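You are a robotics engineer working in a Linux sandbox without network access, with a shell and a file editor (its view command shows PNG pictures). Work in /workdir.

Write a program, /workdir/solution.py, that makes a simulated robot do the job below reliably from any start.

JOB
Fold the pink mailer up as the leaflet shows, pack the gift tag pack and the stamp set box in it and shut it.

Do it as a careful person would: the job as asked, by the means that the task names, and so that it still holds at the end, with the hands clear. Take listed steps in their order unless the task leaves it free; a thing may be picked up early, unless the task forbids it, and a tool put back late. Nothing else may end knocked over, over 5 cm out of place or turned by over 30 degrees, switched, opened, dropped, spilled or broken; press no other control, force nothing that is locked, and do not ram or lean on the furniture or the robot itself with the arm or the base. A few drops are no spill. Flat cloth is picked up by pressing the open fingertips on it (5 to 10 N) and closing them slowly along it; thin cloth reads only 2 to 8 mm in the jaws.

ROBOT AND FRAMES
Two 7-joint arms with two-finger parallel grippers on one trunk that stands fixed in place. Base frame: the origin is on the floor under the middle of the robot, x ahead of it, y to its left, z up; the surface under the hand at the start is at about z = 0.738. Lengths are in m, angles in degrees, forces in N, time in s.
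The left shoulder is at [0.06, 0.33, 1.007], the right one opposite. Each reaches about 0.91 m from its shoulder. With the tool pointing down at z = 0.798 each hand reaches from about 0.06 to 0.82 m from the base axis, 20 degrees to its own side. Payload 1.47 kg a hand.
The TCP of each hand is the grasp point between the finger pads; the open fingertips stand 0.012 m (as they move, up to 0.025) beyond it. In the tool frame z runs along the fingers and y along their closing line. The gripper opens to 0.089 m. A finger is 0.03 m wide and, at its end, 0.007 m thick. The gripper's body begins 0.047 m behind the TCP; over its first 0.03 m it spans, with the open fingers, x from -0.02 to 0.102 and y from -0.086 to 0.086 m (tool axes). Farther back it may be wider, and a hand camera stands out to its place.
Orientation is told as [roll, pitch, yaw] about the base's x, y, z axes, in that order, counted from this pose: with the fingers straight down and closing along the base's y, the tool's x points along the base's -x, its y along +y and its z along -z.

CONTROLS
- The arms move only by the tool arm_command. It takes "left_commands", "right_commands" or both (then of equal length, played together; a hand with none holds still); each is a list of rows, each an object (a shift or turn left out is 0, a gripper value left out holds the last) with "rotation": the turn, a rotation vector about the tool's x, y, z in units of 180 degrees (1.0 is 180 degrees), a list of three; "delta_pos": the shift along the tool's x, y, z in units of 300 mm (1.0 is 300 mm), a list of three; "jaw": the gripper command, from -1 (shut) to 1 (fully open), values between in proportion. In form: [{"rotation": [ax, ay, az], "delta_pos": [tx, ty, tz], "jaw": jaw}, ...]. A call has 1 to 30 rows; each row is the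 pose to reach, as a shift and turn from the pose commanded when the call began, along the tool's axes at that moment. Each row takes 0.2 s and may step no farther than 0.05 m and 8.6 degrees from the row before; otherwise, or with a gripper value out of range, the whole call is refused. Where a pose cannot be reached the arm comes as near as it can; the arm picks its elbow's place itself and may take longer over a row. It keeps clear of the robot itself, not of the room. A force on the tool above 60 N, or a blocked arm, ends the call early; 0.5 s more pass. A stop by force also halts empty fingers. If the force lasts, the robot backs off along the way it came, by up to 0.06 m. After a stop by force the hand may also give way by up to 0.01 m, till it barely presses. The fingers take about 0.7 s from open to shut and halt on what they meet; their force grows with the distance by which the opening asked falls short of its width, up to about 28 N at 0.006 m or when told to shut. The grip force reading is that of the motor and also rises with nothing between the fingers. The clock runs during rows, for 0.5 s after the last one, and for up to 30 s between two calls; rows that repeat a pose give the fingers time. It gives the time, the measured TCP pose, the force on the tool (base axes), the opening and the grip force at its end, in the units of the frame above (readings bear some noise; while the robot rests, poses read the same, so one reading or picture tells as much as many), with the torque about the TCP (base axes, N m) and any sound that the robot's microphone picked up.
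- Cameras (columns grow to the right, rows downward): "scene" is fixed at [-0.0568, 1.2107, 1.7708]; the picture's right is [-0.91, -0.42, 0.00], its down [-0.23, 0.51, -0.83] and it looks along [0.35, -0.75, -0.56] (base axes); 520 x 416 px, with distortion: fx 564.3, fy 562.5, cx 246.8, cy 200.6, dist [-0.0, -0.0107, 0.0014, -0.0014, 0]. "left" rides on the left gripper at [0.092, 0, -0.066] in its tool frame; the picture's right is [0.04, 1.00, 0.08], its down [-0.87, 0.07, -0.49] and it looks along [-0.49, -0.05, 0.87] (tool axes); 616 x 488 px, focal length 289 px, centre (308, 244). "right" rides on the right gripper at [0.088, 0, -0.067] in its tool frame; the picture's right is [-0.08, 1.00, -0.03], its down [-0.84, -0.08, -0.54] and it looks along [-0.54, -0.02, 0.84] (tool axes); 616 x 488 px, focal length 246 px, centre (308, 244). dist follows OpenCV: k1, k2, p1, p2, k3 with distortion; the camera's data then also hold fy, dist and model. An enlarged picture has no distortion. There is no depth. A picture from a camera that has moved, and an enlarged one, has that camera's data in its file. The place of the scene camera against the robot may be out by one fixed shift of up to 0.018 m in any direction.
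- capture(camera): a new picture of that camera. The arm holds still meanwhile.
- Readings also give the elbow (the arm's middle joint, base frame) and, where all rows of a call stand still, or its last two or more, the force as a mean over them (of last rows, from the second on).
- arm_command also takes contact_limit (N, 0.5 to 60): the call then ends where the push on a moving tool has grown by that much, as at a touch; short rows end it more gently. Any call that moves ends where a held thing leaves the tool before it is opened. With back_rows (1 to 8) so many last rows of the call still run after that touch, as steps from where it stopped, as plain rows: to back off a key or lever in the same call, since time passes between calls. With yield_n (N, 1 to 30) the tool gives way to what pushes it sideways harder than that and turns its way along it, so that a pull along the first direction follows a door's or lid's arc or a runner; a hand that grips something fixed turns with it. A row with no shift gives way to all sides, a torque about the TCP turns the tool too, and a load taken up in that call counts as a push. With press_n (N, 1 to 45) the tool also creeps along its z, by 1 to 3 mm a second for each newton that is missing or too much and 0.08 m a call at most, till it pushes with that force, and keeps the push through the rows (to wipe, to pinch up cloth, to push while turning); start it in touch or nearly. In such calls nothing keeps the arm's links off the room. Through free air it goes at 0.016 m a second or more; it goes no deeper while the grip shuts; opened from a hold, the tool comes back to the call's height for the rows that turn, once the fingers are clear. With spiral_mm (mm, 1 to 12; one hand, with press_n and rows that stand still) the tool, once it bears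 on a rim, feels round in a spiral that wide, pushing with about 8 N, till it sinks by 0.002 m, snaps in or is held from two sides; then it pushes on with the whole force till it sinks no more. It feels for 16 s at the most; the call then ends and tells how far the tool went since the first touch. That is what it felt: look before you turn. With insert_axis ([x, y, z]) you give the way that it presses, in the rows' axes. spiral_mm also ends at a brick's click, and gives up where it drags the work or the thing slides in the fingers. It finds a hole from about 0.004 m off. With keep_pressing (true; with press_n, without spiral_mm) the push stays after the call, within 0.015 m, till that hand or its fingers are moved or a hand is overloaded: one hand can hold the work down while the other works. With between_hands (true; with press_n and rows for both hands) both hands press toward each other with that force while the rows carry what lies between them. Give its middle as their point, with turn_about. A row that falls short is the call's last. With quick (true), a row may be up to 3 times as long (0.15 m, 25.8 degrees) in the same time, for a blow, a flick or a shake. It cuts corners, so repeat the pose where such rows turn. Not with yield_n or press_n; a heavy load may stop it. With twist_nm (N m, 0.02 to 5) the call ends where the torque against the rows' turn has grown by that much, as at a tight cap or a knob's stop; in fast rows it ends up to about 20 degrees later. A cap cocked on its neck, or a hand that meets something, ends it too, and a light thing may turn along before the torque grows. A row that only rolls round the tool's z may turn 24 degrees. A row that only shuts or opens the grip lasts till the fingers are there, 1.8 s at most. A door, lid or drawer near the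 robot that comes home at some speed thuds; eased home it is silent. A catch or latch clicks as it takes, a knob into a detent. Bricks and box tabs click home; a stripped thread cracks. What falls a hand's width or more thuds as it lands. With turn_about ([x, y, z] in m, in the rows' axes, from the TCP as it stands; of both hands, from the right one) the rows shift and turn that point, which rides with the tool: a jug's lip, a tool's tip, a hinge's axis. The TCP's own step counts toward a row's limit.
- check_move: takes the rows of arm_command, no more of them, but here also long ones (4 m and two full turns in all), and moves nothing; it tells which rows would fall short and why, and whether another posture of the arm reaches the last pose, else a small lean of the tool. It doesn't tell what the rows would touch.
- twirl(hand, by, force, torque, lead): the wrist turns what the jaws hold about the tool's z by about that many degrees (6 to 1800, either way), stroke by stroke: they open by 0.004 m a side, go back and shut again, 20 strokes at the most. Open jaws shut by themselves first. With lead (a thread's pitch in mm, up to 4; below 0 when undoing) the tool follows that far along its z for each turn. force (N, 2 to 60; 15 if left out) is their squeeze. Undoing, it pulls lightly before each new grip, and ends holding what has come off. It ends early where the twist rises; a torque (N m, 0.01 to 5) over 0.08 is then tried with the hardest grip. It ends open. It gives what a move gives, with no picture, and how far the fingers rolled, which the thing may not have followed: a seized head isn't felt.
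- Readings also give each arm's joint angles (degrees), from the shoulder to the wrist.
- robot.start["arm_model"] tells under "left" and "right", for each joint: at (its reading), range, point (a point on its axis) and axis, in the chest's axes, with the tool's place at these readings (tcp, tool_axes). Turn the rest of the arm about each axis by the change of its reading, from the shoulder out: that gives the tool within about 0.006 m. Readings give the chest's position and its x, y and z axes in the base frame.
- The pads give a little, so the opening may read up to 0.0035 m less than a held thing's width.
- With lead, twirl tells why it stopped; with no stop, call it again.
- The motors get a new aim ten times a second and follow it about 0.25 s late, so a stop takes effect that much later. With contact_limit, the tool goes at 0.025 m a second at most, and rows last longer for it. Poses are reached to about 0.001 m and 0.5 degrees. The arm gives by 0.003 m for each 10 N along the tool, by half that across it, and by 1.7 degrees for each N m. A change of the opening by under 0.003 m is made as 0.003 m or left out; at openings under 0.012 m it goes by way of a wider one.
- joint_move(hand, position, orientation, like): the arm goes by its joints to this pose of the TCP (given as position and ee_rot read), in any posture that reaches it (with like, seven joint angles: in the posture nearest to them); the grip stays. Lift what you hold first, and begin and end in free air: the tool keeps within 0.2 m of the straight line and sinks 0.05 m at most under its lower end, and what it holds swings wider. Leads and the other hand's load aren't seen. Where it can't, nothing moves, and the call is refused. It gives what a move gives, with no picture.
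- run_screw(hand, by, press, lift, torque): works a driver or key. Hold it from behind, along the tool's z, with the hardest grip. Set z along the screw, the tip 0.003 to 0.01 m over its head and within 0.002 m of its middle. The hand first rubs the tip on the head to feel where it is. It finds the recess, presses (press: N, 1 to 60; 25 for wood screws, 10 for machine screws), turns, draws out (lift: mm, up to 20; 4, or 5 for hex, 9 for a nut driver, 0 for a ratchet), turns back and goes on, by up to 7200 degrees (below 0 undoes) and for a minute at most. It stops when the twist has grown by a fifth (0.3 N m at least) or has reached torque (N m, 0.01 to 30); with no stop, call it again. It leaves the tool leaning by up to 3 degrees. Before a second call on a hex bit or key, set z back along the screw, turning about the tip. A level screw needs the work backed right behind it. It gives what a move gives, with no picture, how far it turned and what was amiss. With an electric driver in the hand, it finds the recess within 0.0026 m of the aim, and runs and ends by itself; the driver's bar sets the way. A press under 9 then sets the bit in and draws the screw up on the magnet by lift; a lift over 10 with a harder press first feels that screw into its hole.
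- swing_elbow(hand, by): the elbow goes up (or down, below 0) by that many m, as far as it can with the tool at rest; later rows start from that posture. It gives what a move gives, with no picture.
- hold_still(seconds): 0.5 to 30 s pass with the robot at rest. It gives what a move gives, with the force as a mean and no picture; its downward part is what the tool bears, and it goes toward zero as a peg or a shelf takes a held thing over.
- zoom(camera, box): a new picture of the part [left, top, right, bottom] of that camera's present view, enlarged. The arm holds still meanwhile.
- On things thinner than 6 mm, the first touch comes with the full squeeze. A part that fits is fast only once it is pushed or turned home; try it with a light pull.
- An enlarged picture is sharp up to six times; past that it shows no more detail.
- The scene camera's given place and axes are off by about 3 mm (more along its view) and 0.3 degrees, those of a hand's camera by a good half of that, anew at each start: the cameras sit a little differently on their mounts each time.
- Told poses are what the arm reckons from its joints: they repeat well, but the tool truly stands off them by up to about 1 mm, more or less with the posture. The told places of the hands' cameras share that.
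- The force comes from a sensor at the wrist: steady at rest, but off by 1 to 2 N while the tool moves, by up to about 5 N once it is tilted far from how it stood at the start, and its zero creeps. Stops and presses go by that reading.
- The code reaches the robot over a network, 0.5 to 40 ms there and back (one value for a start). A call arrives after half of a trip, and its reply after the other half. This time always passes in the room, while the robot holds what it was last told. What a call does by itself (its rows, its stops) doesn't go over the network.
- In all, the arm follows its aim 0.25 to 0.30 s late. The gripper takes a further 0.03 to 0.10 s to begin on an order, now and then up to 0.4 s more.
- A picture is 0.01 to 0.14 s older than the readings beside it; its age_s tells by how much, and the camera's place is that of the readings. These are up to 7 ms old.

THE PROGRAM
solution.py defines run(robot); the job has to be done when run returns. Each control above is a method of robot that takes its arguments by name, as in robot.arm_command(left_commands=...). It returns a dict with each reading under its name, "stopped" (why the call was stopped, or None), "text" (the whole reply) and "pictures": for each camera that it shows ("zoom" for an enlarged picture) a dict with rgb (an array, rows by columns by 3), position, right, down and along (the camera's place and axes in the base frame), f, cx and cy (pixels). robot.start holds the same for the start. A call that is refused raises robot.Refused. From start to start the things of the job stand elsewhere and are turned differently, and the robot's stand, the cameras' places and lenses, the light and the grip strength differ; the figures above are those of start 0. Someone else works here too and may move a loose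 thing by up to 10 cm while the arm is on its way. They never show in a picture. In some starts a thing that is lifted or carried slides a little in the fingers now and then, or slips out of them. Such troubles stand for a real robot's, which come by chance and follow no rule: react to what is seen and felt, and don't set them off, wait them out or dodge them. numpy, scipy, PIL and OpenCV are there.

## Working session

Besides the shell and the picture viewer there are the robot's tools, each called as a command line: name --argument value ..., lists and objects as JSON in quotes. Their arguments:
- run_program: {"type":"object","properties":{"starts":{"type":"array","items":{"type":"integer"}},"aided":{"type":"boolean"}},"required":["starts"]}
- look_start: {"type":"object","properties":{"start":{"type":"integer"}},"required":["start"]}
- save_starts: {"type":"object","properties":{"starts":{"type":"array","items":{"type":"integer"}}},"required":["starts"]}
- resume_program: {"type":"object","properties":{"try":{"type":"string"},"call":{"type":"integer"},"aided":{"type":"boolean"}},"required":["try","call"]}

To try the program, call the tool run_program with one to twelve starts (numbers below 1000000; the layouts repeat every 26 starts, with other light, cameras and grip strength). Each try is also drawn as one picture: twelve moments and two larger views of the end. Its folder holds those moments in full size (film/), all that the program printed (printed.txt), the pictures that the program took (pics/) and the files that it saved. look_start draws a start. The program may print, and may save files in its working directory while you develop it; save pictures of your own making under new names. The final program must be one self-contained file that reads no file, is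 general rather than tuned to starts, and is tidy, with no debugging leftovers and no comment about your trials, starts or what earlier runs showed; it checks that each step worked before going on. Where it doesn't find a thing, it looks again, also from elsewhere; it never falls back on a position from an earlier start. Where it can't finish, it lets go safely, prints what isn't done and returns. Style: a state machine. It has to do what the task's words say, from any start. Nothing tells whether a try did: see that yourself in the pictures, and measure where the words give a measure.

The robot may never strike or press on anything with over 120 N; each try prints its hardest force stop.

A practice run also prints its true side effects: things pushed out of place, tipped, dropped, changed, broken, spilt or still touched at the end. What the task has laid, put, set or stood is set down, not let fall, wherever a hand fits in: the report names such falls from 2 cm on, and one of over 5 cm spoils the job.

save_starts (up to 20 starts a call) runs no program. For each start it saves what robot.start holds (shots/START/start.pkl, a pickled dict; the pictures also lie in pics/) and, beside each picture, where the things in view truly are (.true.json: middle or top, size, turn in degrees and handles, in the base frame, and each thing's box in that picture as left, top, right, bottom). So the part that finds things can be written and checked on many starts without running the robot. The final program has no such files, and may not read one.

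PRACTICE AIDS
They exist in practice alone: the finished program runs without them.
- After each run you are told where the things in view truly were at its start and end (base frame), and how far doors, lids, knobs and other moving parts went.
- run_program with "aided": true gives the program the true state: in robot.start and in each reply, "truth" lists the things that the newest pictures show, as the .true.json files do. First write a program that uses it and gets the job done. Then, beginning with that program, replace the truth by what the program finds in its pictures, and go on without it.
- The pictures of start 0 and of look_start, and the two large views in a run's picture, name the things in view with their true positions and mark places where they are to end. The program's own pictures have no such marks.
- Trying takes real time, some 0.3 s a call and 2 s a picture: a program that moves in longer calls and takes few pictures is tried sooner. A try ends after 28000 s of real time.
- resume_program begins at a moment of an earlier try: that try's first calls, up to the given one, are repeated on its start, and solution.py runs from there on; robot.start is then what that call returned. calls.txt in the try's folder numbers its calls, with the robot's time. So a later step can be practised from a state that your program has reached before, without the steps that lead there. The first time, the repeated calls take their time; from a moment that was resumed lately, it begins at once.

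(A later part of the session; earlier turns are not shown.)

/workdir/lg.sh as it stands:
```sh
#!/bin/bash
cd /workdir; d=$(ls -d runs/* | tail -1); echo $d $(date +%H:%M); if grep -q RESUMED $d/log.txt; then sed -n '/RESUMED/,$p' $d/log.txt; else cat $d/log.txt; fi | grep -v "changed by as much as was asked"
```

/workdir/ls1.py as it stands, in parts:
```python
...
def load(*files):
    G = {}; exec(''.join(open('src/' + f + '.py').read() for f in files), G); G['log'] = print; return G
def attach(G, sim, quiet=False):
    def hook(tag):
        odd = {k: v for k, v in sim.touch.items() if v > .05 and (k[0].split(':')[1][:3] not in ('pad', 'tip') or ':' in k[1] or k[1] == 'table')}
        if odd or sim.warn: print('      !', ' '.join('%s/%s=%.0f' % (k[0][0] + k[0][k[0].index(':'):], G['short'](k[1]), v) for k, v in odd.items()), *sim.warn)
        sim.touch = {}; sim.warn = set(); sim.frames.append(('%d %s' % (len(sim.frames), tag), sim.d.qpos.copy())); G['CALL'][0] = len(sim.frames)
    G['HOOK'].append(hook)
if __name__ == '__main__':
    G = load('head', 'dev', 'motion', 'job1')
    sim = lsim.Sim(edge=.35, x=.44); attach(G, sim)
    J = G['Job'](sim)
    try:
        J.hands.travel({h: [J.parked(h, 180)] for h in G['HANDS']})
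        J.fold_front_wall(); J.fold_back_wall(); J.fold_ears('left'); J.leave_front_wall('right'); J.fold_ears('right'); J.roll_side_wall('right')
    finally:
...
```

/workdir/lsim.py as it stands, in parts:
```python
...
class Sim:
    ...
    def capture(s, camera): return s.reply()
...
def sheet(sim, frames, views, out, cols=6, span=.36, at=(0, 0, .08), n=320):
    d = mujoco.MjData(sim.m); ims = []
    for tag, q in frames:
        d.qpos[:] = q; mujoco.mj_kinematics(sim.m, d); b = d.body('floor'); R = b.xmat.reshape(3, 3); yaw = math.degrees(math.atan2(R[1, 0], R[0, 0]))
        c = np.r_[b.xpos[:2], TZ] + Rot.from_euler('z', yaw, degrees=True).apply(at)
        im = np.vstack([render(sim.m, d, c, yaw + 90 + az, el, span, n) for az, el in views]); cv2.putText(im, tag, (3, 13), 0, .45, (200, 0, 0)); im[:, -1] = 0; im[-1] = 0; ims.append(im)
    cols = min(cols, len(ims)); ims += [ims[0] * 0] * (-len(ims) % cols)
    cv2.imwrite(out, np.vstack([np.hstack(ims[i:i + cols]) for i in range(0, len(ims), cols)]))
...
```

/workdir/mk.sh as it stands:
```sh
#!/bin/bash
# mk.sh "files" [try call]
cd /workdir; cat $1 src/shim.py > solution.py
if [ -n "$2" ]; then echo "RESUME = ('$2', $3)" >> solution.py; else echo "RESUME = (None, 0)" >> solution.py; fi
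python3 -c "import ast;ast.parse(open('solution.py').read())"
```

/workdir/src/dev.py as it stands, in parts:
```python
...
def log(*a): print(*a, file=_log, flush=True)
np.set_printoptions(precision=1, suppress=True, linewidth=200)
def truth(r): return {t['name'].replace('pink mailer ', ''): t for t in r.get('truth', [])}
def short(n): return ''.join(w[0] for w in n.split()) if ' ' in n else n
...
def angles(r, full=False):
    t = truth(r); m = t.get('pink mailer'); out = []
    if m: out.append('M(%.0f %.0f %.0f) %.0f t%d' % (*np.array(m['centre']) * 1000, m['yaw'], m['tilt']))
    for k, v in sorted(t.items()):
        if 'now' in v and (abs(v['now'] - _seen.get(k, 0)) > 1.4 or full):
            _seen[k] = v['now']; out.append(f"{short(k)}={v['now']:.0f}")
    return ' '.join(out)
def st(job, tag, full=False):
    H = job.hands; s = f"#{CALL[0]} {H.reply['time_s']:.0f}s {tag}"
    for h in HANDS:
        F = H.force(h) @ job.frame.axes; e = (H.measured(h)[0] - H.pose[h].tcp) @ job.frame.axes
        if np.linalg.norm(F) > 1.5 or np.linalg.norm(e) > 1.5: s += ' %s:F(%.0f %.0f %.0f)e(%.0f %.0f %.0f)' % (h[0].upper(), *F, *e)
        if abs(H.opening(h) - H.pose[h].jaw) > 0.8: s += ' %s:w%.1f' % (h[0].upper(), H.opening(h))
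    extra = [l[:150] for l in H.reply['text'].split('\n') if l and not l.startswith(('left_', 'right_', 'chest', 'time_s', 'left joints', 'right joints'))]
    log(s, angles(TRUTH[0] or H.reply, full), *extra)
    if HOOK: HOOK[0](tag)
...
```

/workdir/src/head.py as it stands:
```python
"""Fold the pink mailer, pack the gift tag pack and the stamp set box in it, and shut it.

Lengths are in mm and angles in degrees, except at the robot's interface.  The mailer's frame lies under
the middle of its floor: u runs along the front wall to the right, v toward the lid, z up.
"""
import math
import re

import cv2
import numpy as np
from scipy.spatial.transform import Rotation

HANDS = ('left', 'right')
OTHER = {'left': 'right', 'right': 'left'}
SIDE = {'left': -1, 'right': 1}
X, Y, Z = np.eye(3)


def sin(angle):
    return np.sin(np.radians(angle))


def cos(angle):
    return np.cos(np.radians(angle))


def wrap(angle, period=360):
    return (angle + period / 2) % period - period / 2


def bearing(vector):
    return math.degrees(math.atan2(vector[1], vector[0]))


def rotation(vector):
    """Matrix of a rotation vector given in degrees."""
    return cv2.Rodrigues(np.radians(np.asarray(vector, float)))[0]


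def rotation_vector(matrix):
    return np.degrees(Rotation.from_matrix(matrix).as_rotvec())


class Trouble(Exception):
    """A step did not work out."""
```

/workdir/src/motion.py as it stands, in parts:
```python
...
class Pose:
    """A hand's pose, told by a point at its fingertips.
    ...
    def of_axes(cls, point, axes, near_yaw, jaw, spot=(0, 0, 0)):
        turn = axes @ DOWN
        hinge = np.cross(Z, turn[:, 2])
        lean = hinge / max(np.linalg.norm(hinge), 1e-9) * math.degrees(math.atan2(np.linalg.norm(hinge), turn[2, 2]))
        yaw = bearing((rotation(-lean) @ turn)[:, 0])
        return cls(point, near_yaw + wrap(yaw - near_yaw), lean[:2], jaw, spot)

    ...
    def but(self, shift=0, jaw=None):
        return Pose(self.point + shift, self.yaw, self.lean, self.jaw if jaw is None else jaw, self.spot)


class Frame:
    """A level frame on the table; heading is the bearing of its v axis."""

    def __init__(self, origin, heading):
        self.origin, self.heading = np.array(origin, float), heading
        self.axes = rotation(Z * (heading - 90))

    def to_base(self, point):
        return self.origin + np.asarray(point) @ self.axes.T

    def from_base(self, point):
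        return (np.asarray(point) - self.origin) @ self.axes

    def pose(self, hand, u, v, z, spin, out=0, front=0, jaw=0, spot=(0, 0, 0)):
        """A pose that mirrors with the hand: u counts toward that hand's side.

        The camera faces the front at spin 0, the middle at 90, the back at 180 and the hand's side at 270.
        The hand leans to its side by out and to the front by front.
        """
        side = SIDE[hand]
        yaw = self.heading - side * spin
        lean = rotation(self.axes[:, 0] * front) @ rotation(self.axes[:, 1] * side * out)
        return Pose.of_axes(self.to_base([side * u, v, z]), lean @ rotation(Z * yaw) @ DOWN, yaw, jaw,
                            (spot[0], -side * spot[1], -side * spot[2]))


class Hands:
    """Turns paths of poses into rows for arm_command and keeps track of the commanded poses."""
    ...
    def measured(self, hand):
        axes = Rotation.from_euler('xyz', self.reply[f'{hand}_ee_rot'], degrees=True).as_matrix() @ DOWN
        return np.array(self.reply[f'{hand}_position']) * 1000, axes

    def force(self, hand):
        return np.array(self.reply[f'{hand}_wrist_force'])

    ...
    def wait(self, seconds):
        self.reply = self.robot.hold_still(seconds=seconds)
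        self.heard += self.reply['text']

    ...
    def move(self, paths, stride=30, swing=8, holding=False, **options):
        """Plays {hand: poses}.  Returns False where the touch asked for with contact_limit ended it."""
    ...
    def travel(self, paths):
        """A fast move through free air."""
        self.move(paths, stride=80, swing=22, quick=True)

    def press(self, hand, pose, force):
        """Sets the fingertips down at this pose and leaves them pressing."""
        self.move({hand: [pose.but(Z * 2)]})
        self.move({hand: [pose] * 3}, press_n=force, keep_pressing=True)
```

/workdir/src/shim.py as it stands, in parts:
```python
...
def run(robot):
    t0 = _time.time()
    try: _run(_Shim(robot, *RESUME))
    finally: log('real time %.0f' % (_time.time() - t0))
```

```bash
cd /workdir
python3 - <<'EOF'
s=open('src/motion.py').read()
s=s.replace("spin, out=0, front=0, jaw=0","spin, out=0, near=0, jaw=0").replace("self.axes[:, 0] * front","self.axes[:, 0] * near")
s=s.replace("""The camera faces the front at spin 0, the middle at 90, the back at 180 and the hand's side at 270.
        The hand leans to its side by out and to the front by front.""","""The camera sticks out toward the robot at spin 0, toward the other hand at 90 and away from the robot
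        at 180.  The hand leans to its own side by out and toward the robot by near.""")
s=s.replace("""    def pose(self, hand, u, v""","""    def turned(self, angle):
        return Frame(self.origin, wrap(self.heading + angle))

    def pose(self, hand, u, v""")
open('src/motion.py','w').write(s)
s=open('src/head.py').read().replace("u runs along the front wall to the right, v toward the lid, z up.","v points from the lid to the front wall, u to the right of that, z up.")
open('src/head.py','w').write(s)
s=open('src/dev.py').read()
s=s.replace("t['name'].replace('pink mailer ', ''): t","t['name'].replace('pink mailer ', '').replace('left', 'R').replace('right', 'left').replace('R', 'right'): t")
s=s.replace("m['yaw'], m['tilt']","wrap(m['yaw'] - 90), m['tilt']").replace("F = H.force(h) @ job.frame.axes; e = (H.measured(h)[0] - H.pose[h].tcp) @ job.frame.axes","A = Frame([0, 0, 0], wrap(job.frame.heading, 180)).axes; F = H.force(h) @ A; e = (H.measured(h)[0] - H.pose[h].tcp) @ A")
s=s.replace("np.linalg.norm(e) > 1.5","np.linalg.norm(e) > 2").replace("H.pose[h].jaw) > 0.8","H.pose[h].jaw) > 3.5")
open('src/dev.py','w').write(s)
s=open('src/shim.py').read().replace("    finally: log(","    except Exception as e:\n        import traceback; log('EXC', repr(e), [f'{f.name}:{f.lineno}' for f in traceback.extract_tb(e.__traceback__)])\n    finally: log(")
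open('src/shim.py','w').write(s)
EOF
cat > src/job1.py <<'EOF'
class Job:
    def __init__(self, robot):
        self.robot, self.hands = robot, Hands(robot)
        self.angles = {}
        m = truth(robot.start)['pink mailer']
        self.table = m['centre'][2] * 1000 - 1.7
        self.look()
        self.first = 'left' if self.frame.origin[1] < 30 else 'right'

    def look(self):
        t = truth(TRUTH[0] or self.hands.reply); m = t['pink mailer']
        self.frame = Frame([m['centre'][0] * 1000, m['centre'][1] * 1000, self.table], wrap(m['yaw'] - 90))
        self.angles.update({k: v['now'] for k, v in t.items() if 'now' in v})

    def go(self, hand, *poses, **options):
        return self.hands.move({hand: list(poses)}, **options)

    def parked(self, hand, spin, jaw=0):
        return Frame(self.frame.origin, 0).pose(hand, 220, 0, 170, spin, jaw=jaw)

    def on_front_wall(self, hand, angle, jaw, height=28, out=20, frame=None):
        return (frame or self.frame).pose(hand, 38, 54 + height * cos(angle), 1.5 + height * sin(angle), 270, out=out, near=angle - 90, jaw=jaw)

    def grip_front_wall(self, hand, **how):
        angle = self.angles['front wall']
        self.hands.travel({hand: [self.on_front_wall(hand, angle, 40, 100, **how)] * 2})
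        self.go(hand, self.on_front_wall(hand, angle, 40, **how), *[self.on_front_wall(hand, angle, 0, **how)] * 2)
        st(self, 'gripped')

    def leave_front_wall(self, hand, **how):
        self.go(hand, self.on_front_wall(hand, 86, 0, **how), *[self.on_front_wall(hand, 86, 40, **how)] * 2, self.on_front_wall(hand, 86, 40, 100, **how))
        st(self, 'left')

    def slide(self, middle, turn):
        start = self.frame.to_base([0, -25, 0])
        def poses(share, z):
            frame = Frame(start + (middle - start) * share, turn * (share - 0.5))
            return {hand: frame.pose(hand, 110, 0, z, 180) for hand in HANDS}
        path = lambda *stops: {hand: [poses(*stop)[hand] for stop in stops] for hand in HANDS}
        self.hands.travel(path((0, 30), (0, 30)))
        self.hands.move(path((0, 3)))
        self.hands.move(path((0, 3), (0, 3), (0, 3), *[(share, 3) for share in np.linspace(0, 1, 7)]), stride=15, press_n=10); st(self, 'slid')
        self.hands.move(path((1, 40)))
        self.look()

    def crease(self, hand):
        free = self.hands.pose[hand]
        for depth in range(3, 22, 3):
            self.go(hand, free.but(-Z * depth)); st(self, 'crease')
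            if self.hands.force(hand)[2] > 16:
                break
        self.hands.wait(7); st(self, 'held')

    def fold_front_wall(self):
        pusher, holder = self.first, OTHER[self.first]
        tip = lambda v, z: self.frame.turned(180).pose(pusher, 20, v, z, 180, near=50, spot=(15, 0, 0))
        def arc(angle):
            radius = np.interp(angle, [30, 60], [53, 44])
            return tip(-54 - radius * cos(angle), 1.5 + radius * sin(angle))
        hold = lambda z: self.frame.turned(180).pose(holder, -10, 34, z, 180, near=-12, jaw=65, spot=(14, 0, 0))
        self.hands.travel({pusher: [tip(-140, 70)], holder: [hold(40)]})
        self.hands.press(holder, hold(3), 18); st(self, 'press')
        self.look()
        self.go(pusher, tip(-128, -10), *map(arc, range(-10, 135, 14)), stride=20); st(self, 'folded')
        self.crease(pusher)
        self.go(pusher, arc(115), arc(95), arc(72), tip(-100, 90)); st(self, 'released')
        self.go(holder, hold(110))

    def turn_round(self, edge):
        pusher, holder = self.first, OTHER[self.first]
        self.look()
        self.hands.travel({pusher: [self.parked(pusher, 180).but(Y * -SIDE[pusher] * 80)]})
        heading = wrap(self.frame.heading + 180) + 180 * SIDE[holder]
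        self.frame = Frame(self.frame.origin, heading)
        self.grip_front_wall(holder, out=0)
        def about(depth, heading):
            frame = Frame(edge.to_base([0, depth, 0]), heading)
            return Frame(frame.to_base([0, 45, 0]), heading)
        frames = [about(175, h) for h in np.linspace(heading, edge.heading, 24)] + [about(193, edge.heading)]
        self.go(holder, *[self.on_front_wall(holder, self.angles['front wall'], 0, out=0, frame=f) for f in frames], swing=8.5); st(self, 'turned')
        self.frame = frames[-1]
        self.leave_front_wall(holder, out=0)

    def fold_back_wall(self):
        pusher, holder = self.first, OTHER[self.first]
        self.look()
        tip = lambda v, z, u=-30, near=50: self.frame.pose(pusher, u, v, z, 180, near=near, spot=(15, 0, 0))
        def arc(angle):
            radius = np.interp(angle, [20, 50, 82, 92, 105, 115, 125], [210, 195, 185, 150, 100, 70, 44])
            return tip(-54 - radius * cos(angle), 1.5 + radius * sin(angle), np.interp(angle, [90, 115], [-30, -50]))
        side = lambda z, u=144: self.frame.pose(holder, u, 8, z, 270, out=35, jaw=55, spot=(15, 0, 0))
        self.hands.travel({pusher: [tip(-240, 90, 150), tip(-295, 50)], holder: [side(90), side(30)]})
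        self.hands.press(holder, side(3), 22); st(self, 'press side')
        self.look()
        self.go(pusher, tip(-287, -10), arc(-3), *map(arc, range(8, 83, 8)), stride=30); st(self, 'upright')
        self.go(pusher, *map(arc, (82, 92, 105, 115, 125, 130)), stride=20); st(self, 'folded')
        self.crease(pusher)
        self.go(pusher, tip(-35, 42, -50), tip(-58, 45, -50), tip(-95, 45, -50), tip(-110, 50, 170)); st(self, 'released')
        self.go(holder, side(100, 175))

    def fold_ears(self, pusher):
        holder = OTHER[pusher]
        self.look()
        self.hands.travel({pusher: [self.parked(pusher, 180)], holder: [self.parked(holder, 270, 40)]})
        self.robot.capture(camera='scene'); self.look(); st(self, 'looked', True)
        self.grip_front_wall(holder)
        self.look()
        tip = lambda u, v, z=24: self.frame.pose(pusher, u, v, z, 180, out=55)
        self.go(holder, self.on_front_wall(holder, 88, 0))
        for s in (-1, 1):
            self.go(pusher, tip(165, 0, 40), tip(165, s * 88), tip(118, s * 88), tip(118, s * 70), tip(110, s * 45), tip(93, s * 23), tip(75, s * 9), tip(60, s * 13), tip(55, s * 21)); st(self, 'ear folded')
            self.hands.wait(2)
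            self.go(pusher, tip(60, s * 13), tip(110, s * 13))
        self.go(pusher, tip(160, 0, 40)); st(self, 'ears done')

    def roll_side_wall(self, pusher):
        holder = OTHER[pusher]
        self.look()
        tip = lambda u, z, out=45, jaw=0, v=4: self.frame.pose(pusher, u, v, z, 180, out=out, near=-5, jaw=jaw, spot=(0, 0, 1))
        self.hands.move({holder: [self.on_front_wall(holder, 80, 0).but(Z * 26)], pusher: [tip(238, 50, v=28), tip(238, 8, v=28)]}); st(self, 'lifted')
        self.go(pusher, tip(198, 8, v=28)); st(self, 'under')
        arc = lambda a, **k: tip(88.3 + 106 * cos(a), 1.5 + 106 * sin(a), **k)
        self.hands.move({holder: [self.on_front_wall(holder, 85, 0), self.on_front_wall(holder, 89, 0)], pusher: [arc(8, v=28), arc(15, v=24)]}); st(self, 'lowered')
        self.go(pusher, arc(30, v=18), arc(45, v=10), arc(60), arc(75, out=40, jaw=25), arc(88, out=35, jaw=50)); st(self, 'upright')
        self.go(pusher, tip(71, 104, 33, 54), tip(55, 92, 30, 54), tip(44, 72, 26, 54)); st(self, 'level')
        self.go(pusher, tip(42, 57, 18, 52), tip(48, 41, 9, 43), stride=10); st(self, 'down')
        self.go(pusher, tip(54, 34, 4, 37), tip(61, 29, 0, 30), stride=8); st(self, 'nearly')
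        self.go(pusher, tip(67, 29, 0, 23), tip(73, 30, 0, 17), tip(77, 30, 0, 13)); st(self, 'closer')
        self.go(pusher, *[tip(85, 30, 0, 0)] * 2); st(self, 'pinched', True)
        self.go(pusher, *[tip(70, 30, 0, 30)] * 2, tip(70, 85, 0, 30), tip(190, 120, 0, 30)); st(self, 'side done')

EOF
cat > src/r1.py <<'EOF'
def run(robot):
    J = Job(robot); H = J.hands
    H.travel({h: [J.parked(h, 180)] for h in HANDS}); robot.capture(camera='scene'); st(J, 'parked', True)
    J.slide(np.array([455, 16, J.table]), -5)
    J.fold_front_wall(); J.turn_round(Frame([345, 25, J.table], 0)); J.fold_back_wall()
    J.fold_ears('left'); J.leave_front_wall('right'); J.fold_ears('right'); J.roll_side_wall('right')
EOF
python3 - <<'EOF'
s=open('/workdir/ls1.py').read()
s=s[:s.index("if __name__")]+'''if __name__ == '__main__':
    G = load('head', 'dev', 'motion', 'job1', 'r1')
    sim = lsim.Sim(edge=.345, x=.512, y=.016, yaw=-84); attach(G, sim)
    try: G['run'](sim)
    finally:
        import pickle; pickle.dump((sim.o, sim.frames), open('/tmp/frames.pkl', 'wb'))
'''
open('/workdir/ls1.py','w').write(s)
open('/workdir/show.py','w').write('''import sys, pickle, lsim
o, fr = pickle.load(open('/tmp/frames.pkl', 'rb')); a = sys.argv
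lsim.sheet(lsim.Sim(**o), [fr[i] for i in eval(a[1])], eval(a[2]), 'pics/m.png', **eval('dict(%s)' % (a[3] if len(a) > 3 else '')))
''')
EOF
python3 ls1.py | cut -c1-160
```

```text
#0 2s parked M(512 16 746) -174 t0 bw=0 fw=0 lbe=0 lfe=0 liw=-0 llw=0 low=0 lwt=0 lid=-0 rbe=0 rfe=0 riw=-0 rlw=-0 row=0 rwt=0 tf=0
#1 8s slid L:F(0 3 11)e(0 0 0) R:F(0 3 10)e(0 0 0) M(441 15 746) -178 t0
#2 12s press R:F(0 2 18)e(0 0 0) M(441 15 746) -178 t0
#3 16s folded L:F(0 -7 6)e(0 -3 1) R:F(-0 2 18)e(-0 -0 -0) M(443 15 746) -178 t0 fw=125 lfe=-4 rfe=-4
#4 17s crease L:F(0 -6 10)e(0 -2 3) R:F(0 2 18)e(-0 -0 -0) M(443 15 746) -178 t0 fw=126
#5 18s crease L:F(0 -7 13)e(-0 -3 3) R:F(0 2 18)e(-0 -0 -0) M(443 15 746) -178 t0 lfe=-6 rfe=-6
#6 18s crease L:F(-0 -8 16)e(-0 -3 5) R:F(0 2 18)e(-0 -0 -0) M(443 15 746) -178 t0 fw=129
#7 19s crease L:F(-0 -11 21)e(-0 -4 6) R:F(0 2 18)e(-0 -0 -0) M(444 15 746) -178 t0
#8 26s held L:F(-0 -12 16)e(-0 -4 5) R:F(0 3 18)e(0 0 -0) M(444 15 746) -178 t0
#9 27s released R:F(0 3 18)e(0 0 -0) M(449 16 746) -179 t0 fw=77 lfe=-0 rfe=-0
#10 34s gripped R:F(-0 -0 2)e(-0 -0 1) M(449 16 746) -179 t0
#11 39s turned M(583 25 746) 0 t0
      !  IK right
#12 41s left M(582 25 746) 0 t0
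      !  IK right
#13 45s press side R:F(6 0 22)e(0 0 0) M(582 27 746) 0 t0
      !  IK right IK left
#14 48s upright R:F(4 0 24)e(-1 0 -0) M(582 28 746) -0 t0 bw=65 lid=21 tf=2
#15 51s folded L:F(-0 -6 10)e(-0 -2 3) R:F(3 0 25)e(-2 0 -0) M(583 28 746) -0 t0 bw=126 lbe=-5 lid=9 rbe=-5 tf=0
#16 52s crease L:F(-0 -7 12)e(-0 -2 3) R:F(2 1 25)e(-2 0 -0) M(583 28 746) -0 t0
#17 52s crease L:F(-0 -8 15)e(-0 -3 4) R:F(2 1 25)e(-2 0 -0) M(583 28 746) -0 t0 bw=129 lbe=-7 rbe=-7
#18 53s crease L:F(-0 -10 19)e(-0 -3 6) R:F(2 1 25)e(-2 0 -0) M(584 28 746) -0 t0
#19 60s held L:F(-1 -9 13)e(-0 -3 4) R:F(1 2 26)e(-3 1 -0) M(588 28 746) -2 t0
#20 63s released R:F(1 2 26)e(-3 1 -0) M(588 28 746) -2 t0 bw=75 lbe=-0 lid=7 rbe=-0
#21 66s looked M(588 28 746) -2 t0 bw=75 fw=77 lbe=-0 lfe=-0 liw=-0 llw=-0 low=0 lwt=0 lid=7 rbe=-0 rfe=-0 riw=-0 rlw=-0 row=0 rwt=0 tf=-0
      !  IK right
#22 68s gripped R:F(0 0 2)e(0 0 1) M(588 28 746) -2 t0
      !  IK right
#23 74s ear folded L:F(-2 1 0)e(-1 0 0) R:F(2 -0 1)e(1 -0 1) M(588 27 746) -2 t0 bw=70 fw=88 lbe=141
      !  IK right
#24 80s ear folded L:F(-2 -1 -0)e(-1 -0 0) R:F(2 1 1)e(1 0 0) M(589 27 746) -2 t0 bw=75 lbe=76 lfe=150
#25 84s ears done M(588 28 746) -2 t0 lfe=81
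#26 86s left M(586 28 746) -2 t0 fw=77
      !  IK right
#27 87s looked M(586 28 746) -2 t0 bw=75 fw=77 lbe=76 lfe=81 liw=-0 llw=-0 low=0 lwt=0 lid=7 rbe=-0 rfe=-0 riw=-0 rlw=-0 row=0 rwt=0 tf=-0
      !  IK right
#28 90s gripped L:F(-0 0 2)e(-0 0 1) M(586 28 746) -2 t0
#29 95s ear folded L:F(-2 -0 1)e(-1 0 1) R:F(2 1 0)e(1 0 0) M(585 29 746) -3 t0 bw=70 fw=88 rbe=141
      !  IK right
#30 101s ear folded L:F(-2 1 1)e(-1 0 0) R:F(2 -1 -0)e(1 -0 0) M(586 29 746) -2 t0 bw=75 rbe=76 rfe=150
      !  IK right
#31 105s ears done M(586 28 746) -2 t0 rfe=81
      !  IK right
#32 107s lifted M(587 29 759) -2 t14 bw=72 fw=66
      !  IK right
#33 108s under L:F(-12 2 -1)e(-4 1 -0) R:F(12 -1 2)e(4 -0 1) M(587 36 767) -2 t4 bw=76 fw=78 riw=19 row=-11 rwt=13
      ! r:ribb/liw=19 IK right
#34 109s lowered L:F(-9 -0 5)e(-3 -0 2) R:F(7 1 4)e(2 0 1) M(585 34 748) -3 t1 fw=89 riw=29 row=1 rwt=16
      ! r:ribb/liw=16 IK right
#35 110s upright L:F(-1 -0 1)e(-1 -0 0) R:F(1 0 1)e(0 0 1) M(585 30 746) -3 t0 bw=74 rbe=83 rfe=88 riw=24 row=71 rwt=20
      ! r:ribb/liw=7 IK right
#36 112s level R:F(1 0 2)e(1 0 1) M(585 30 746) -3 t0 rbe=92 rfe=90 riw=29 row=90 rwt=55
      !  IK right
#37 113s down R:F(-1 -0 3)e(-1 -0 0) M(586 30 746) -2 t0 bw=77 rbe=89 riw=51 row=88 rwt=77
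      !  IK right
#38 114s nearly R:F(-1 -0 4)e(-1 -0 0) M(586 30 746) -2 t0 riw=74
      !  IK right
#39 115s closer M(586 29 746) -2 t0 bw=78 riw=100 row=89 rwt=74
      !  IK right
#40 116s pinched L:F(0 -1 1)e(0 -0 0) R:w9.3 M(586 29 747) -2 t0 bw=80 fw=89 lbe=76 lfe=81 liw=-0 llw=-0 low=0 lwt=-0 lid=7 rbe=89 rfe=89 riw=91 rlw=-0 row=90 r
      !  IK right
#41 118s side done M(586 29 746) -2 t0
      !  IK right
```

```bash
cd /workdir && python3 - <<'EOF'
s=open('src/motion.py').read()
s=s.replace("""

class Frame:""","""
    def swung(self, pivot, turn):
        \"\"\"This pose turned about a point by a rotation vector.\"\"\"
        turn = rotation(turn)
        return Pose.of_axes(pivot + turn @ (self.point - pivot), turn @ self.axes, self.yaw, self.jaw, self.spot)


class Frame:""")
open('src/motion.py','w').write(s)
s=open('src/job1.py').read()
s=s.replace("self.on_front_wall(holder, self.angles['front wall'], 0, out=0, frame=f) for f in frames]","self.on_front_wall(holder, 100, 0, out=0, frame=f) for f in frames]")
s=s.replace("""        self.leave_front_wall(holder, out=0)
""","""        self.go(holder, self.on_front_wall(holder, 95, 50, out=0), self.on_front_wall(holder, 95, 50, 100, out=10)); st(self, 'left')
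""")
s=s.replace("[self.on_front_wall(holder, 80, 0).but(Z * 26)], pusher: [tip(238, 50, v=28), tip(238, 8, v=28)]","[self.on_front_wall(holder, 88, 0).swung(self.frame.to_base([SIDE[holder] * 89, 0, 0]), self.frame.axes[:, 1] * SIDE[holder] * 9)], pusher: [tip(238, 50), tip(238, 9)]")
s=s.replace("tip(198, 8, v=28)","tip(196, 9)").replace("arc(8, v=28), arc(15, v=24)","arc(12), arc(20)").replace("arc(30, v=18), arc(45, v=10)","arc(32), arc(45)")
s=s.replace("[self.on_front_wall(holder, 85, 0), self.on_front_wall(holder, 89, 0)]","[self.on_front_wall(holder, 89, 0)]")
s=s.replace("""        self.go(holder, self.on_front_wall(holder, 88, 0))
""","""        self.frame = Frame([500, 20, self.table], 0)
        self.go(holder, self.on_front_wall(holder, 88, 0)); self.look()
""")
open('src/job1.py','w').write(s)
EOF
sed -i 's/Frame(\[345, 25, J.table\], 0)/Frame([335, 25, J.table], 0)/' src/r1.py; python3 ls1.py | cut -c1-160 | grep -B1 -A0 '!\|lifted\|under\|lowered' | grep -v '^--'; ./mk.sh "src/head.py src/dev.py src/motion.py src/job1.py src/r1.py"
```

```text
#13 45s press side R:F(6 0 22)e(0 0 0) M(558 27 746) -0 t0
      !  IK left
#20 63s released R:F(1 2 26)e(-3 1 -0) M(564 28 746) -2 t0 bw=75 lbe=-0 lid=7 rbe=-0
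      ! l:camera/lid=0
#31 106s ears done M(500 20 746) 0 t0 rfe=81
#32 107s lifted M(500 22 760) 0 t8 low=8
#33 108s under M(500 22 759) 0 t8
#34 109s lowered M(500 21 746) -0 t0 low=0 rfe=82 riw=5 row=24 rwt=6
      ! r:ribb/liw=2
#35 111s upright M(500 21 746) 0 t0 rbe=88 rfe=89 row=86
      ! r:ribb/liw=2
```

run_program --starts '[7]' --aided true

```text
start 7: the program ran to its end; ended at 144 s after 70 calls; force stops 0; side effects: swap box front is still touched; picture: runs/018_start7/film.png
truly, at the start (base frame, m): pink mailer middle [0.512, 0.016, 0.751], turned -84.0 degrees; gift tag pack middle [0.59, 0.325, 0.758], turned 155.0 degrees; pink mailer inside top [0.516, 0.016, 0.752], turned -84.0 degrees; stamp set box middle [0.516, -0.27, 0.757], turned 103.0 degrees; pink mailer right front ear middle [0.441, -0.101, 0.751], turned to -0.0 degrees (shut 90.0, open 0.0); pink mailer right inner wall middle [0.531, -0.169, 0.751], turned to 0.0 degrees (shut 90.0, open 0.0); pink mailer right wall top middle [0.528, -0.136, 0.751], turned to 0.0 degrees (shut 90.0, open 0.0); pink mailer left front ear middle [0.418, 0.115, 0.751], turned to -0.0 degrees (shut 90.0, open 0.0); pink mailer left wall top middle [0.497, 0.168, 0.751], turned to 0.0 degrees (shut 90.0, open 0.0); pink mailer left inner wall middle [0.493, 0.201, 0.751], turned to 0.0 degrees (shut 90.0, open 0.0); pink mailer right outer wall middle [0.524, -0.103, 0.751], turned to -0.0 degrees (shut 90.0, open 0.0); pink mailer left outer wall middle [0.5, 0.134, 0.751], turned to -0.0 degrees (shut 90.0, open 0.0); pink mailer left back ear middle [0.584, 0.132, 0.751], turned to 0.0 degrees (shut 90.0, open 0.0); pink mailer front wall middle [0.428, 0.007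, 0.751], turned to 0.0 degrees (shut 90.0, open 0.0); pink mailer right back ear middle [0.606, -0.084, 0.751], turned to 0.0 degrees (shut 90.0, open 0.0); pink mailer back wall middle [0.596, 0.024, 0.751], turned to -0.0 degrees (shut 90.0, open 0.0)
truly, at the end (base frame, m): pink mailer middle [0.5, 0.018, 0.751], turned 90.0 degrees; gift tag pack middle [0.59, 0.325, 0.758], turned 155.0 degrees; pink mailer inside top [0.496, 0.018, 0.752], turned 90.0 degrees; stamp set box middle [0.516, -0.268, 0.757], turned 103.0 degrees; pink mailer front wall middle [0.555, 0.018, 0.781], turned to 89.3 degrees (shut 90.0, open 0.0); pink mailer right front ear middle [0.531, 0.105, 0.78], turned to 84.6 degrees (shut 90.0, open 0.0); pink mailer right outer wall middle [0.501, 0.137, 0.751], turned to 0.7 degrees (shut 90.0, open 0.0); pink mailer right back ear middle [0.46, 0.107, 0.786], turned to 80.5 degrees (shut 90.0, open 0.0); pink mailer left wall top middle [0.5, -0.109, 0.801], turned to 32.3 degrees (shut 90.0, open 0.0); pink mailer left inner wall middle [0.5, -0.085, 0.821], turned to 63.8 degrees (shut 90.0, open 0.0); pink mailer back wall middle [0.437, 0.019, 0.78], turned to 72.9 degrees (shut 90.0, open 0.0); pink mailer right wall top middle [0.501, 0.171, 0.752], turned to 0.0 degrees (shut 90.0, open 0.0); pink mailer left front ear middle [0.531, -0.068, 0.78], turned to 86.0 degrees (shut 90.0, open 0.0); pink mailer left lid wing middle [0.412, -0.081, 0.86], turned to 0.2 degrees (shut 90.0, open 0.0); pink mailer left outer wall middle [0.5, -0.09, 0.774], turned to 50.3 degrees (shut 90.0, open 0.0); pink mailer right inner wall middle [0.501, 0.204, 0.752], turned to -0.0 degrees (shut 90.0, open 0.0)
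truly, parts that move: pink mailer right front ear turns from 90 (shut) to 0 (open) degrees: -0 at the start, -0.1 to 149.8 on the way, 84.6 at the end; pink mailer right inner wall turns from 90 (shut) to 0 (open) degrees: 0 at the start, 0 to 0 on the way, -0 at the end; pink mailer right wall top turns from 90 (shut) to 0 (open) degrees: 0 at the start, 0 to 0.1 on the way, 0 at the end; pink mailer left front ear turns from 90 (shut) to 0 (open) degrees: -0 at the start, -0.1 to 152.4 on the way, 86 at the end; pink mailer left wall top turns from 90 (shut) to 0 (open) degrees: 0 at the start, 0 to 66.5 on the way, 32.3 at the end; pink mailer left inner wall turns from 90 (shut) to 0 (open) degrees: 0 at the start, 0 to 113.5 on the way, 63.8 at the end; pink mailer right outer wall turns from 90 (shut) to 0 (open) degrees: -0 at the start, -0 to 8.8 on the way, 0.7 at the end; pink mailer left outer wall turns from 90 (shut) to 0 (open) degrees: -0 at the start, -0 to 90.4 on the way, 50.3 at the end
```

```bash
cd /workdir && ./lg.sh | cut -c1-220
```

```text
runs/018_start7 04:24
#2 2s parked M(512 16 751) -174 t0 lbe=0 lfe=-0 liw=0 llw=0 low=-0 lwt=0 rbe=0 rfe=-0 riw=0 rlw=0 row=-0 rwt=0
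#5 8s slid L:F(-1 3 10)e(0 0 0) R:F(1 3 9)e(0 0 0) M(438 16 751) -178 t0
#9 13s press R:F(4 -3 19)e(0 0 0) M(437 16 751) -178 t0
#10 18s folded L:F(1 -3 2)e(0 -2 0) R:F(2 4 17)e(0 4 -0) M(441 18 751) -179 t0 fw=125
#11 19s crease L:F(-0 -2 4)e(1 1 1) R:F(2 3 19)e(-0 4 -0) M(441 18 751) -179 t0 fw=129
#12 19s crease L:F(-1 -3 10)e(1 1 4) R:F(2 3 19)e(0 4 -0) M(441 18 751) -179 t0
#13 20s crease L:F(-3 -5 14)e(1 0 6) R:F(2 3 19)e(0 4 -0) M(441 18 751) -179 t0
#14 21s crease L:F(-5 -7 20)e(1 0 8) R:F(2 3 19)e(0 4 -0) M(441 18 751) -179 t0 fw=134
#15 28s held L:F(-4 -7 19)e(1 0 8) R:F(2 3 18)e(0 4 -0) M(441 18 751) -179 t0
#16 30s released R:F(2 3 19)e(0 4 -0) M(441 18 751) -179 t0 fw=79
#21 38s gripped M(439 18 751) -179 t0
#22 44s turned M(573 25 751) 0 t0 fw=100
#23 46s left M(570 25 751) 0 t0 fw=79
#26 50s press side L:F(0 0 0)e(-2 1 -3) R:F(5 -3 19)e(0 0 0) M(573 29 751) 0 t0
#27 54s upright L:F(-0 -1 1)e(0 0 0) R:F(6 -3 23)e(-1 1 -0) M(574 30 751) -1 t0 bw=72 lid=11 tf=3
#28 57s folded L:F(-0 -1 5)e(2 -1 1) R:F(5 -3 22)e(-1 1 -0) M(574 30 751) -1 t0 bw=130 lid=1 rbe=-5 tf=1
#29 58s crease L:F(-2 -3 9)e(2 -1 4) R:F(5 -2 22)e(-1 1 -0) M(574 30 751) -1 t0
#30 58s crease L:F(-2 -4 13)e(2 -1 6) R:F(5 -2 22)e(-1 1 -0) M(574 30 751) -1 t0
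#31 59s crease L:F(-3 -6 16)e(2 -0 8) R:F(5 -2 22)e(-1 0 -0) M(574 30 751) -1 t0 bw=135 rbe=-9
#32 67s held L:F(-3 -5 16)e(2 0 8) R:F(5 -2 22)e(-1 1 -0) M(574 30 751) -1 t0 lbe=-2
#33 70s released L:F(0 0 0)e(2 -0 -0) R:F(5 -3 22)e(-1 1 -0) M(574 30 751) -1 t0 rbe=-1
#36 75s looked M(573 30 751) -1 t0 lbe=-1 lfe=-0 liw=-0 llw=0 low=-0 lwt=0 rbe=-1 rfe=-0 riw=-0 rlw=0 row=0 rwt=0
#38 79s gripped M(574 30 751) -1 t0 bw=77
#40 85s ear folded M(501 22 751) 0 t0 fw=88 lbe=146
#43 94s ear folded M(502 22 751) -1 t0 bw=72 lbe=81 lfe=150
#46 99s ears done M(501 22 751) 0 t0 lfe=85
#47 102s left M(501 23 751) 0 t0 fw=79
#49 104s looked R:F(-0 -0 -0)e(1 -1 -1) M(501 23 751) 0 t0 lbe=81 lfe=85 liw=-0 llw=0 low=0 lwt=0 rbe=-1 rfe=-0 riw=-0 rlw=0 row=0 rwt=0
#51 108s gripped L:F(-1 1 2)e(0 1 1) M(501 23 751) 0 t0
#53 114s ear folded L:F(-2 0 3)e(1 1 1) R:F(1 1 1)e(-1 1 0) M(500 19 751) 0 t0 bw=77 fw=88 rbe=143
#56 121s ear folded L:F(-1 1 3)e(1 1 1) M(501 19 751) 0 t0 bw=73 rbe=78 rfe=152
#59 126s ears done L:F(0 0 2)e(2 1 0) M(500 18 751) 0 t0 rfe=86
#60 128s lifted L:F(-0 -0 6)e(-1 -0 0) M(500 20 764) 0 t9 low=9
#61 129s under L:F(0 0 5)e(-1 -0 0) M(500 20 764) 0 t9
#62 130s lowered L:F(-1 -1 5)e(-0 0 1) R:F(1 1 -1)e(-0 0 -1) M(500 18 751) 0 t0 fw=89 low=1 riw=7 row=23 rwt=8
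#63 132s upright L:F(-0 -1 6)e(-0 0 1) R:F(2 1 -0)e(0 0 0) M(500 18 751) 0 t0 rbe=88 rfe=89 row=86 rwt=7
#64 134s level L:F(-0 -0 4)e(-1 0 1) R:F(2 -0 2)e(-0 0 1) M(500 19 751) 0 t0 rbe=100 riw=15 row=90 rwt=66
#65 135s down L:F(-1 -1 5)e(-1 0 1) R:F(-0 -1 2)e(-1 0 0) M(500 19 751) 0 t0 rbe=95 riw=74 rwt=54
#67 138s nearly L:F(1 0 1)e(0 0 0) R:F(-2 -1 2)e(-1 1 1) M(500 18 751) 0 t0 rbe=89 riw=106 rwt=41
#68 139s closer L:F(5 0 -0)e(3 -1 0) R:F(-6 -0 3)e(-3 -0 0) R:w26.0 M(499 15 751) 0 t0 riw=113
#69 140s pinched L:F(6 1 -2)e(4 -1 1) R:F(-6 -1 3)e(-4 -1 1) R:w26.0 M(499 14 751) 0 t0 bw=73 fw=89 lbe=80 lfe=85 low=1 lwt=0 rbe=89 rfe=90 riw=114 rlw=0 row=90 rwt=40
#70 144s side done M(500 18 751) 0 t0 rfe=86 riw=64 row=50 rwt=32
real time 220
```

```bash
cd /workdir && grep -h "fold 1[1-5]0\|held\|release\|wait" runs/01[01]*/log.txt | cut -c1-170 | tail -32; ls runs/01[01]*/pics
```

```text
#16   release l e=[ 1.2 -0.7  0.6] F=[0.1 0.3 0.4] M[0.428, 0.019, 0.751] -84.0 t0 fw=8
#19   release l e=[ 0.9 -0.4 -0.1] F=[-0.4  0.1  0.4] M[0.429, 0.02, 0.751] -84.0 t0 fw=19
#22   release l e=[ 0.4 -0.5  0.4] F=[0.  0.1 0.6] M[0.429, 0.02, 0.751] -84.0 t0 fw=33
#25   release l e=[ 0.3 -0.5 -0. ] F=[0.  0.  0.4] M[0.429, 0.02, 0.751] -84.0 t0 fw=44
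#26 fold 110 l e=[ 0.6 -1.   0.9] F=[ 0.  -2.7  1.1] M[0.429, 0.02, 0.751] -84.0 t0 fw=111
#28   release l e=[ 0.2 -0.7  0.3] F=[0.2 0.4 0.3] M[0.429, 0.02, 0.751] -84.0 t0 fw=55
#29 fold 130 l e=[ 1.1 -1.7  0.7] F=[ 0.6 -3.5  1.9] M[0.429, 0.02, 0.751] -84.0 t0 fw=130
#31   release l e=[ 0.4 -0.7  0.2] F=[0.1 0.6 0.5] M[0.429, 0.02, 0.751] -84.0 t0 fw=66
#32 fold 150 l e=[ 2.7 -6.4 10.6] F=[ -9.2 -16.9  30.7] M[0.432, 0.02, 0.751] -84.0 t0 fw=143 lfe=-16 rfe=-16
#34   release l e=[ 0.7 -0.6  0.1] F=[ 0.3 -0.1  0.6] M[0.432, 0.02, 0.751] -84.0 t0 fw=75 lfe=-4 rfe=-4
#35 fold 150 l e=[ 2.1 -7.7 10.2] F=[-10.8 -18.7  31.6] M[0.433, 0.019, 0.751] -83.0 t0 fw=144 lfe=-20 rfe=-20
#36 held l e=[ 2.1 -7.1  9.4] F=[ -9.8 -17.1  30. ] M[0.433, 0.019, 0.751] -83.0 t0 fw=147 lfe=-28 rfe=-28
#38   release l e=[ 0.2 -0.4 -0.2] F=[-0.3  0.1  0.3] M[0.433, 0.019, 0.751] -83.0 t0 fw=86 lfe=-12 rfe=-12
#39 wait l e=[ 0.6 -0.5 -0.1] F=[-0.2 -0.1  0.5] M[0.433, 0.019, 0.751] -83.0 t0 fw=86 lfe=-12 rfe=-12
#16   release l e=[ 1.2 -0.7  0.6] F=[0.1 0.3 0.4] M[0.428, 0.019, 0.751] -84.0 t0 fw=8
#19   release l e=[ 0.9 -0.4 -0.1] F=[-0.4  0.1  0.4] M[0.429, 0.02, 0.751] -84.0 t0 fw=19
#22   release l e=[ 0.4 -0.5  0.4] F=[0.  0.1 0.6] M[0.429, 0.02, 0.751] -84.0 t0 fw=33
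#25   release l e=[ 0.3 -0.5 -0. ] F=[0.  0.  0.4] M[0.429, 0.02, 0.751] -84.0 t0 fw=44
#26 fold 110 l e=[ 0.6 -1.   0.9] F=[ 0.  -2.7  1.1] M[0.429, 0.02, 0.751] -84.0 t0 fw=111
#28   release l e=[ 0.2 -0.7  0.3] F=[0.2 0.4 0.3] M[0.429, 0.02, 0.751] -84.0 t0 fw=55
#29 fold 130 l e=[ 1.1 -1.7  0.7] F=[ 0.6 -3.5  1.9] M[0.429, 0.02, 0.751] -84.0 t0 fw=130
#31   release l e=[ 0.4 -0.7  0.2] F=[0.1 0.6 0.5] M[0.429, 0.02, 0.751] -84.0 t0 fw=66
#33   release 69.4 l e=[ 0.2 -0.6  0.1] F=[-0.4  0.2  0.8] M[0.429, 0.02, 0.751] -84.0 t0 fw=69
#35   release 71.7 l e=[ 0.6 -1.2  0.3] F=[-0.2  0.4  0.1] M[0.429, 0.02, 0.751] -84.0 t0 fw=72
#37 held 5 l e=[ 1.2 -1.7  0.4] F=[-0.3 -3.6  3.8] M[0.429, 0.02, 0.751] -84.0 t0 fw=130
#38   release 76.7 l e=[ 0.2 -0.3  0. ] F=[-0.3  0.1  0.5] M[0.429, 0.02, 0.751] -84.0 t0 fw=77
#40 held 10 l e=[ 0.8 -1.5  0.8] F=[ 0.1 -2.9  3.5] M[0.429, 0.02, 0.751] -84.0 t0 fw=130
#41   release 77.1 l e=[ 0.8 -0.3  0.4] F=[-0.1  0.6  0.7] M[0.429, 0.02, 0.751] -84.0 t0 fw=77
#43 held 20 l e=[ 1.2 -1.7  0.3] F=[-0.3 -2.6  3.2] M[0.429, 0.02, 0.751] -84.0 t0 fw=130
#44   release 77.1 l e=[ 0.6 -0.6  0.1] F=[-0.1 -0.1  0. ] M[0.429, 0.02, 0.751] -84.0 t0 fw=77
#46 held 30 l e=[ 0.9 -1.2  0.8] F=[-0.7 -2.5  3.2] M[0.43, 0.021, 0.751] -84.0 t0 fw=130
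#47   release 77.1 l e=[ 0.7 -0.5  0.2] F=[-0.2  0.4  1. ] M[0.43, 0.021, 0.751] -84.0 t0 fw=77
016_left.json
016_left.png
052_left.json
052_left.png
053_right.json
053_right.png
```

```bash
cd /workdir && python3 - <<'EOF'
s=open('src/job1.py').read()
a=s.index("    def crease("); b=s.index("    def fold_front_wall")
s=s[:a]+'''    def crease(self, hand, arc):
        def reached():
            tcp, axes = self.hands.measured(hand)
            return 180 - math.degrees(math.asin(((tcp + axes @ [15, 0, 24])[2] - self.table - 2.8) / 50))
        for depth in (5, 8, 10, 12, 13, 14, 14, 14):
            self.go(hand, arc(min(reached() + 3, 152)).but(-Z * depth)); st(self, 'crease %.0f' % reached())
            if reached() > 149 or np.linalg.norm(self.hands.force(hand)) > 42:
                break
        self.hands.wait(7); st(self, 'held %.0f' % reached())
        self.go(hand, arc(reached()), arc(130), stride=8)

'''+s[b:]
s=s.replace("self.crease(pusher)","self.crease(pusher, arc)").replace("[53, 44]","[53, 50]").replace("100, 70, 44]","100, 70, 50]").replace("u=144:","u=164:").replace("side(100, 175)","side(100, 185)")
s=s.replace("arc(115), arc(95), arc(72), tip(-100, 90)","arc(115), arc(95), arc(76), tip(-100, 90)").replace("tip(-35, 42, -50), tip(-58, 45, -50), tip(-95, 45, -50), tip(-110, 50, 170)","tip(-38, 46, -50), tip(-58, 48, -50), tip(-100, 48, -50), tip(-115, 50, 170)")
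open('src/job1.py','w').write(s)
EOF
./mk.sh "src/head.py src/dev.py src/motion.py src/job1.py src/r1.py"
```

```text
(no output)
```

run_program --starts '[7]' --aided true

```text
start 7: the program ran to its end; ended at 20 s after 14 calls; force stops 0; side effects: swap box is still touched; swap box front is still touched; picture: runs/019_start7/film.png
truly, at the start (base frame, m): pink mailer middle [0.512, 0.016, 0.751], turned -84.0 degrees; gift tag pack middle [0.59, 0.325, 0.758], turned 155.0 degrees; pink mailer inside top [0.516, 0.016, 0.752], turned -84.0 degrees; stamp set box middle [0.516, -0.27, 0.757], turned 103.0 degrees; pink mailer right front ear middle [0.441, -0.101, 0.751], turned to -0.0 degrees (shut 90.0, open 0.0); pink mailer right inner wall middle [0.531, -0.169, 0.751], turned to 0.0 degrees (shut 90.0, open 0.0); pink mailer right wall top middle [0.528, -0.136, 0.751], turned to 0.0 degrees (shut 90.0, open 0.0); pink mailer left front ear middle [0.418, 0.115, 0.751], turned to -0.0 degrees (shut 90.0, open 0.0); pink mailer left wall top middle [0.497, 0.168, 0.751], turned to 0.0 degrees (shut 90.0, open 0.0); pink mailer left inner wall middle [0.493, 0.201, 0.751], turned to 0.0 degrees (shut 90.0, open 0.0); pink mailer right outer wall middle [0.524, -0.103, 0.751], turned to -0.0 degrees (shut 90.0, open 0.0); pink mailer left outer wall middle [0.5, 0.134, 0.751], turned to -0.0 degrees (shut 90.0, open 0.0); pink mailer left back ear middle [0.584, 0.132, 0.751], turned to 0.0 degrees (shut 90.0, open 0.0); pink mailer front wall middle [0.428, 0.007, 0.751], turned to 0.0 degrees (shut 90.0, open 0.0); pink mailer right back ear middle [0.606, -0.084, 0.751], turned to 0.0 degrees (shut 90.0, open 0.0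); pink mailer back wall middle [0.596, 0.024, 0.751], turned to -0.0 degrees (shut 90.0, open 0.0)
truly, at the end (base frame, m): pink mailer middle [0.444, 0.017, 0.751], turned -89.0 degrees; gift tag pack middle [0.59, 0.325, 0.758], turned 155.0 degrees; pink mailer inside top [0.448, 0.017, 0.752], turned -89.0 degrees; stamp set box middle [0.516, -0.27, 0.757], turned 103.0 degrees; pink mailer front wall middle [0.415, 0.017, 0.768], turned to 145.8 degrees (shut 90.0, open 0.0); pink mailer back wall middle [0.529, 0.019, 0.751], turned to 0.0 degrees (shut 90.0, open 0.0); pink mailer left front ear middle [0.406, 0.123, 0.775], turned to -23.9 degrees (shut 90.0, open 0.0); pink mailer left outer wall middle [0.441, 0.136, 0.751], turned to 0.1 degrees (shut 90.0, open 0.0); pink mailer left back ear middle [0.525, 0.128, 0.751], turned to 0.0 degrees (shut 90.0, open 0.0); pink mailer right front ear middle [0.411, -0.09, 0.775], turned to -23.9 degrees (shut 90.0, open 0.0); pink mailer right outer wall middle [0.447, -0.102, 0.751], turned to 0.1 degrees (shut 90.0, open 0.0); pink mailer right back ear middle [0.53, -0.089, 0.751], turned to 0.0 degrees (shut 90.0, open 0.0); pink mailer lid middle [0.611, 0.021, 0.751], turned to 0.1 degrees (shut 90.0, open 0.0); pink mailer left wall top middle [0.44, 0.17, 0.751], turned to 0.1 degrees (shut 90.0, open 0.0); pink mailer right wall top middle [0.448, -0.135, 0.751], turned to 0.0 degrees (shut 90.0, open 0.0); pink mailer left lid wing middle [0.609, 0.121, 0.751], turned to 0.0 degrees (shut 90.0, open 0.0)
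truly, parts that move: pink mailer right front ear turns from 90 (shut) to 0 (open) degrees: -0 at the start, -23.9 to -0 on the way, -23.9 at the end; pink mailer right inner wall turns from 90 (shut) to 0 (open) degrees: 0 at the start, 0 to 0 on the way, 0 at the end; pink mailer right wall top turns from 90 (shut) to 0 (open) degrees: 0 at the start, 0 to 0 on the way, 0 at the end; pink mailer left front ear turns from 90 (shut) to 0 (open) degrees: -0 at the start, -23.9 to -0 on the way, -23.9 at the end; pink mailer left wall top turns from 90 (shut) to 0 (open) degrees: 0 at the start, 0 to 0.1 on the way, 0.1 at the end; pink mailer left inner wall turns from 90 (shut) to 0 (open) degrees: 0 at the start, 0 to 0 on the way, -0 at the end; pink mailer right outer wall turns from 90 (shut) to 0 (open) degrees: -0 at the start, -0 to 0.6 on the way, 0.1 at the end; pink mailer left outer wall turns from 90 (shut) to 0 (open) degrees: -0 at the start, -0 to 0.6 on the way, 0.1 at the end
```

```bash
cd /workdir && ./lg.sh | cut -c1-220 | grep -v "looked\|parked\|gripped"
```

```text
runs/019_start7 04:26
#5 8s slid L:F(-1 3 10)e(0 0 0) R:F(2 3 9)e(0 0 0) M(439 15 751) -179 t0
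#9 14s press R:F(4 -5 20)e(0 0 0) M(439 16 751) -179 t0
#10 17s folded L:F(1 -3 1)e(0 -2 -0) R:F(1 2 16)e(0 4 0) M(443 18 751) -179 t0 fw=127
#11 18s crease 138 L:F(-4 -9 14)e(0 -2 5) R:F(2 2 17)e(0 4 0) M(443 18 751) -179 t0 fw=136 lfe=-2 rfe=-2
#12 19s crease 139 L:F(-7 -14 27)e(1 -3 10) R:F(2 3 17)e(0 5 0) M(444 17 751) -179 t0 fw=140 lfe=-9 rfe=-9
#13 20s crease 140 L:F(-9 -16 32)e(1 -3 13) R:F(2 4 16)e(0 5 0) M(444 17 751) -179 t0 fw=143 lfe=-17 rfe=-17
EXC Trouble('the left hand fell short of its place') ['run:415', 'run:382', 'fold_front_wall:310', 'crease:293', 'go:258', 'move:217']
real time 27
```

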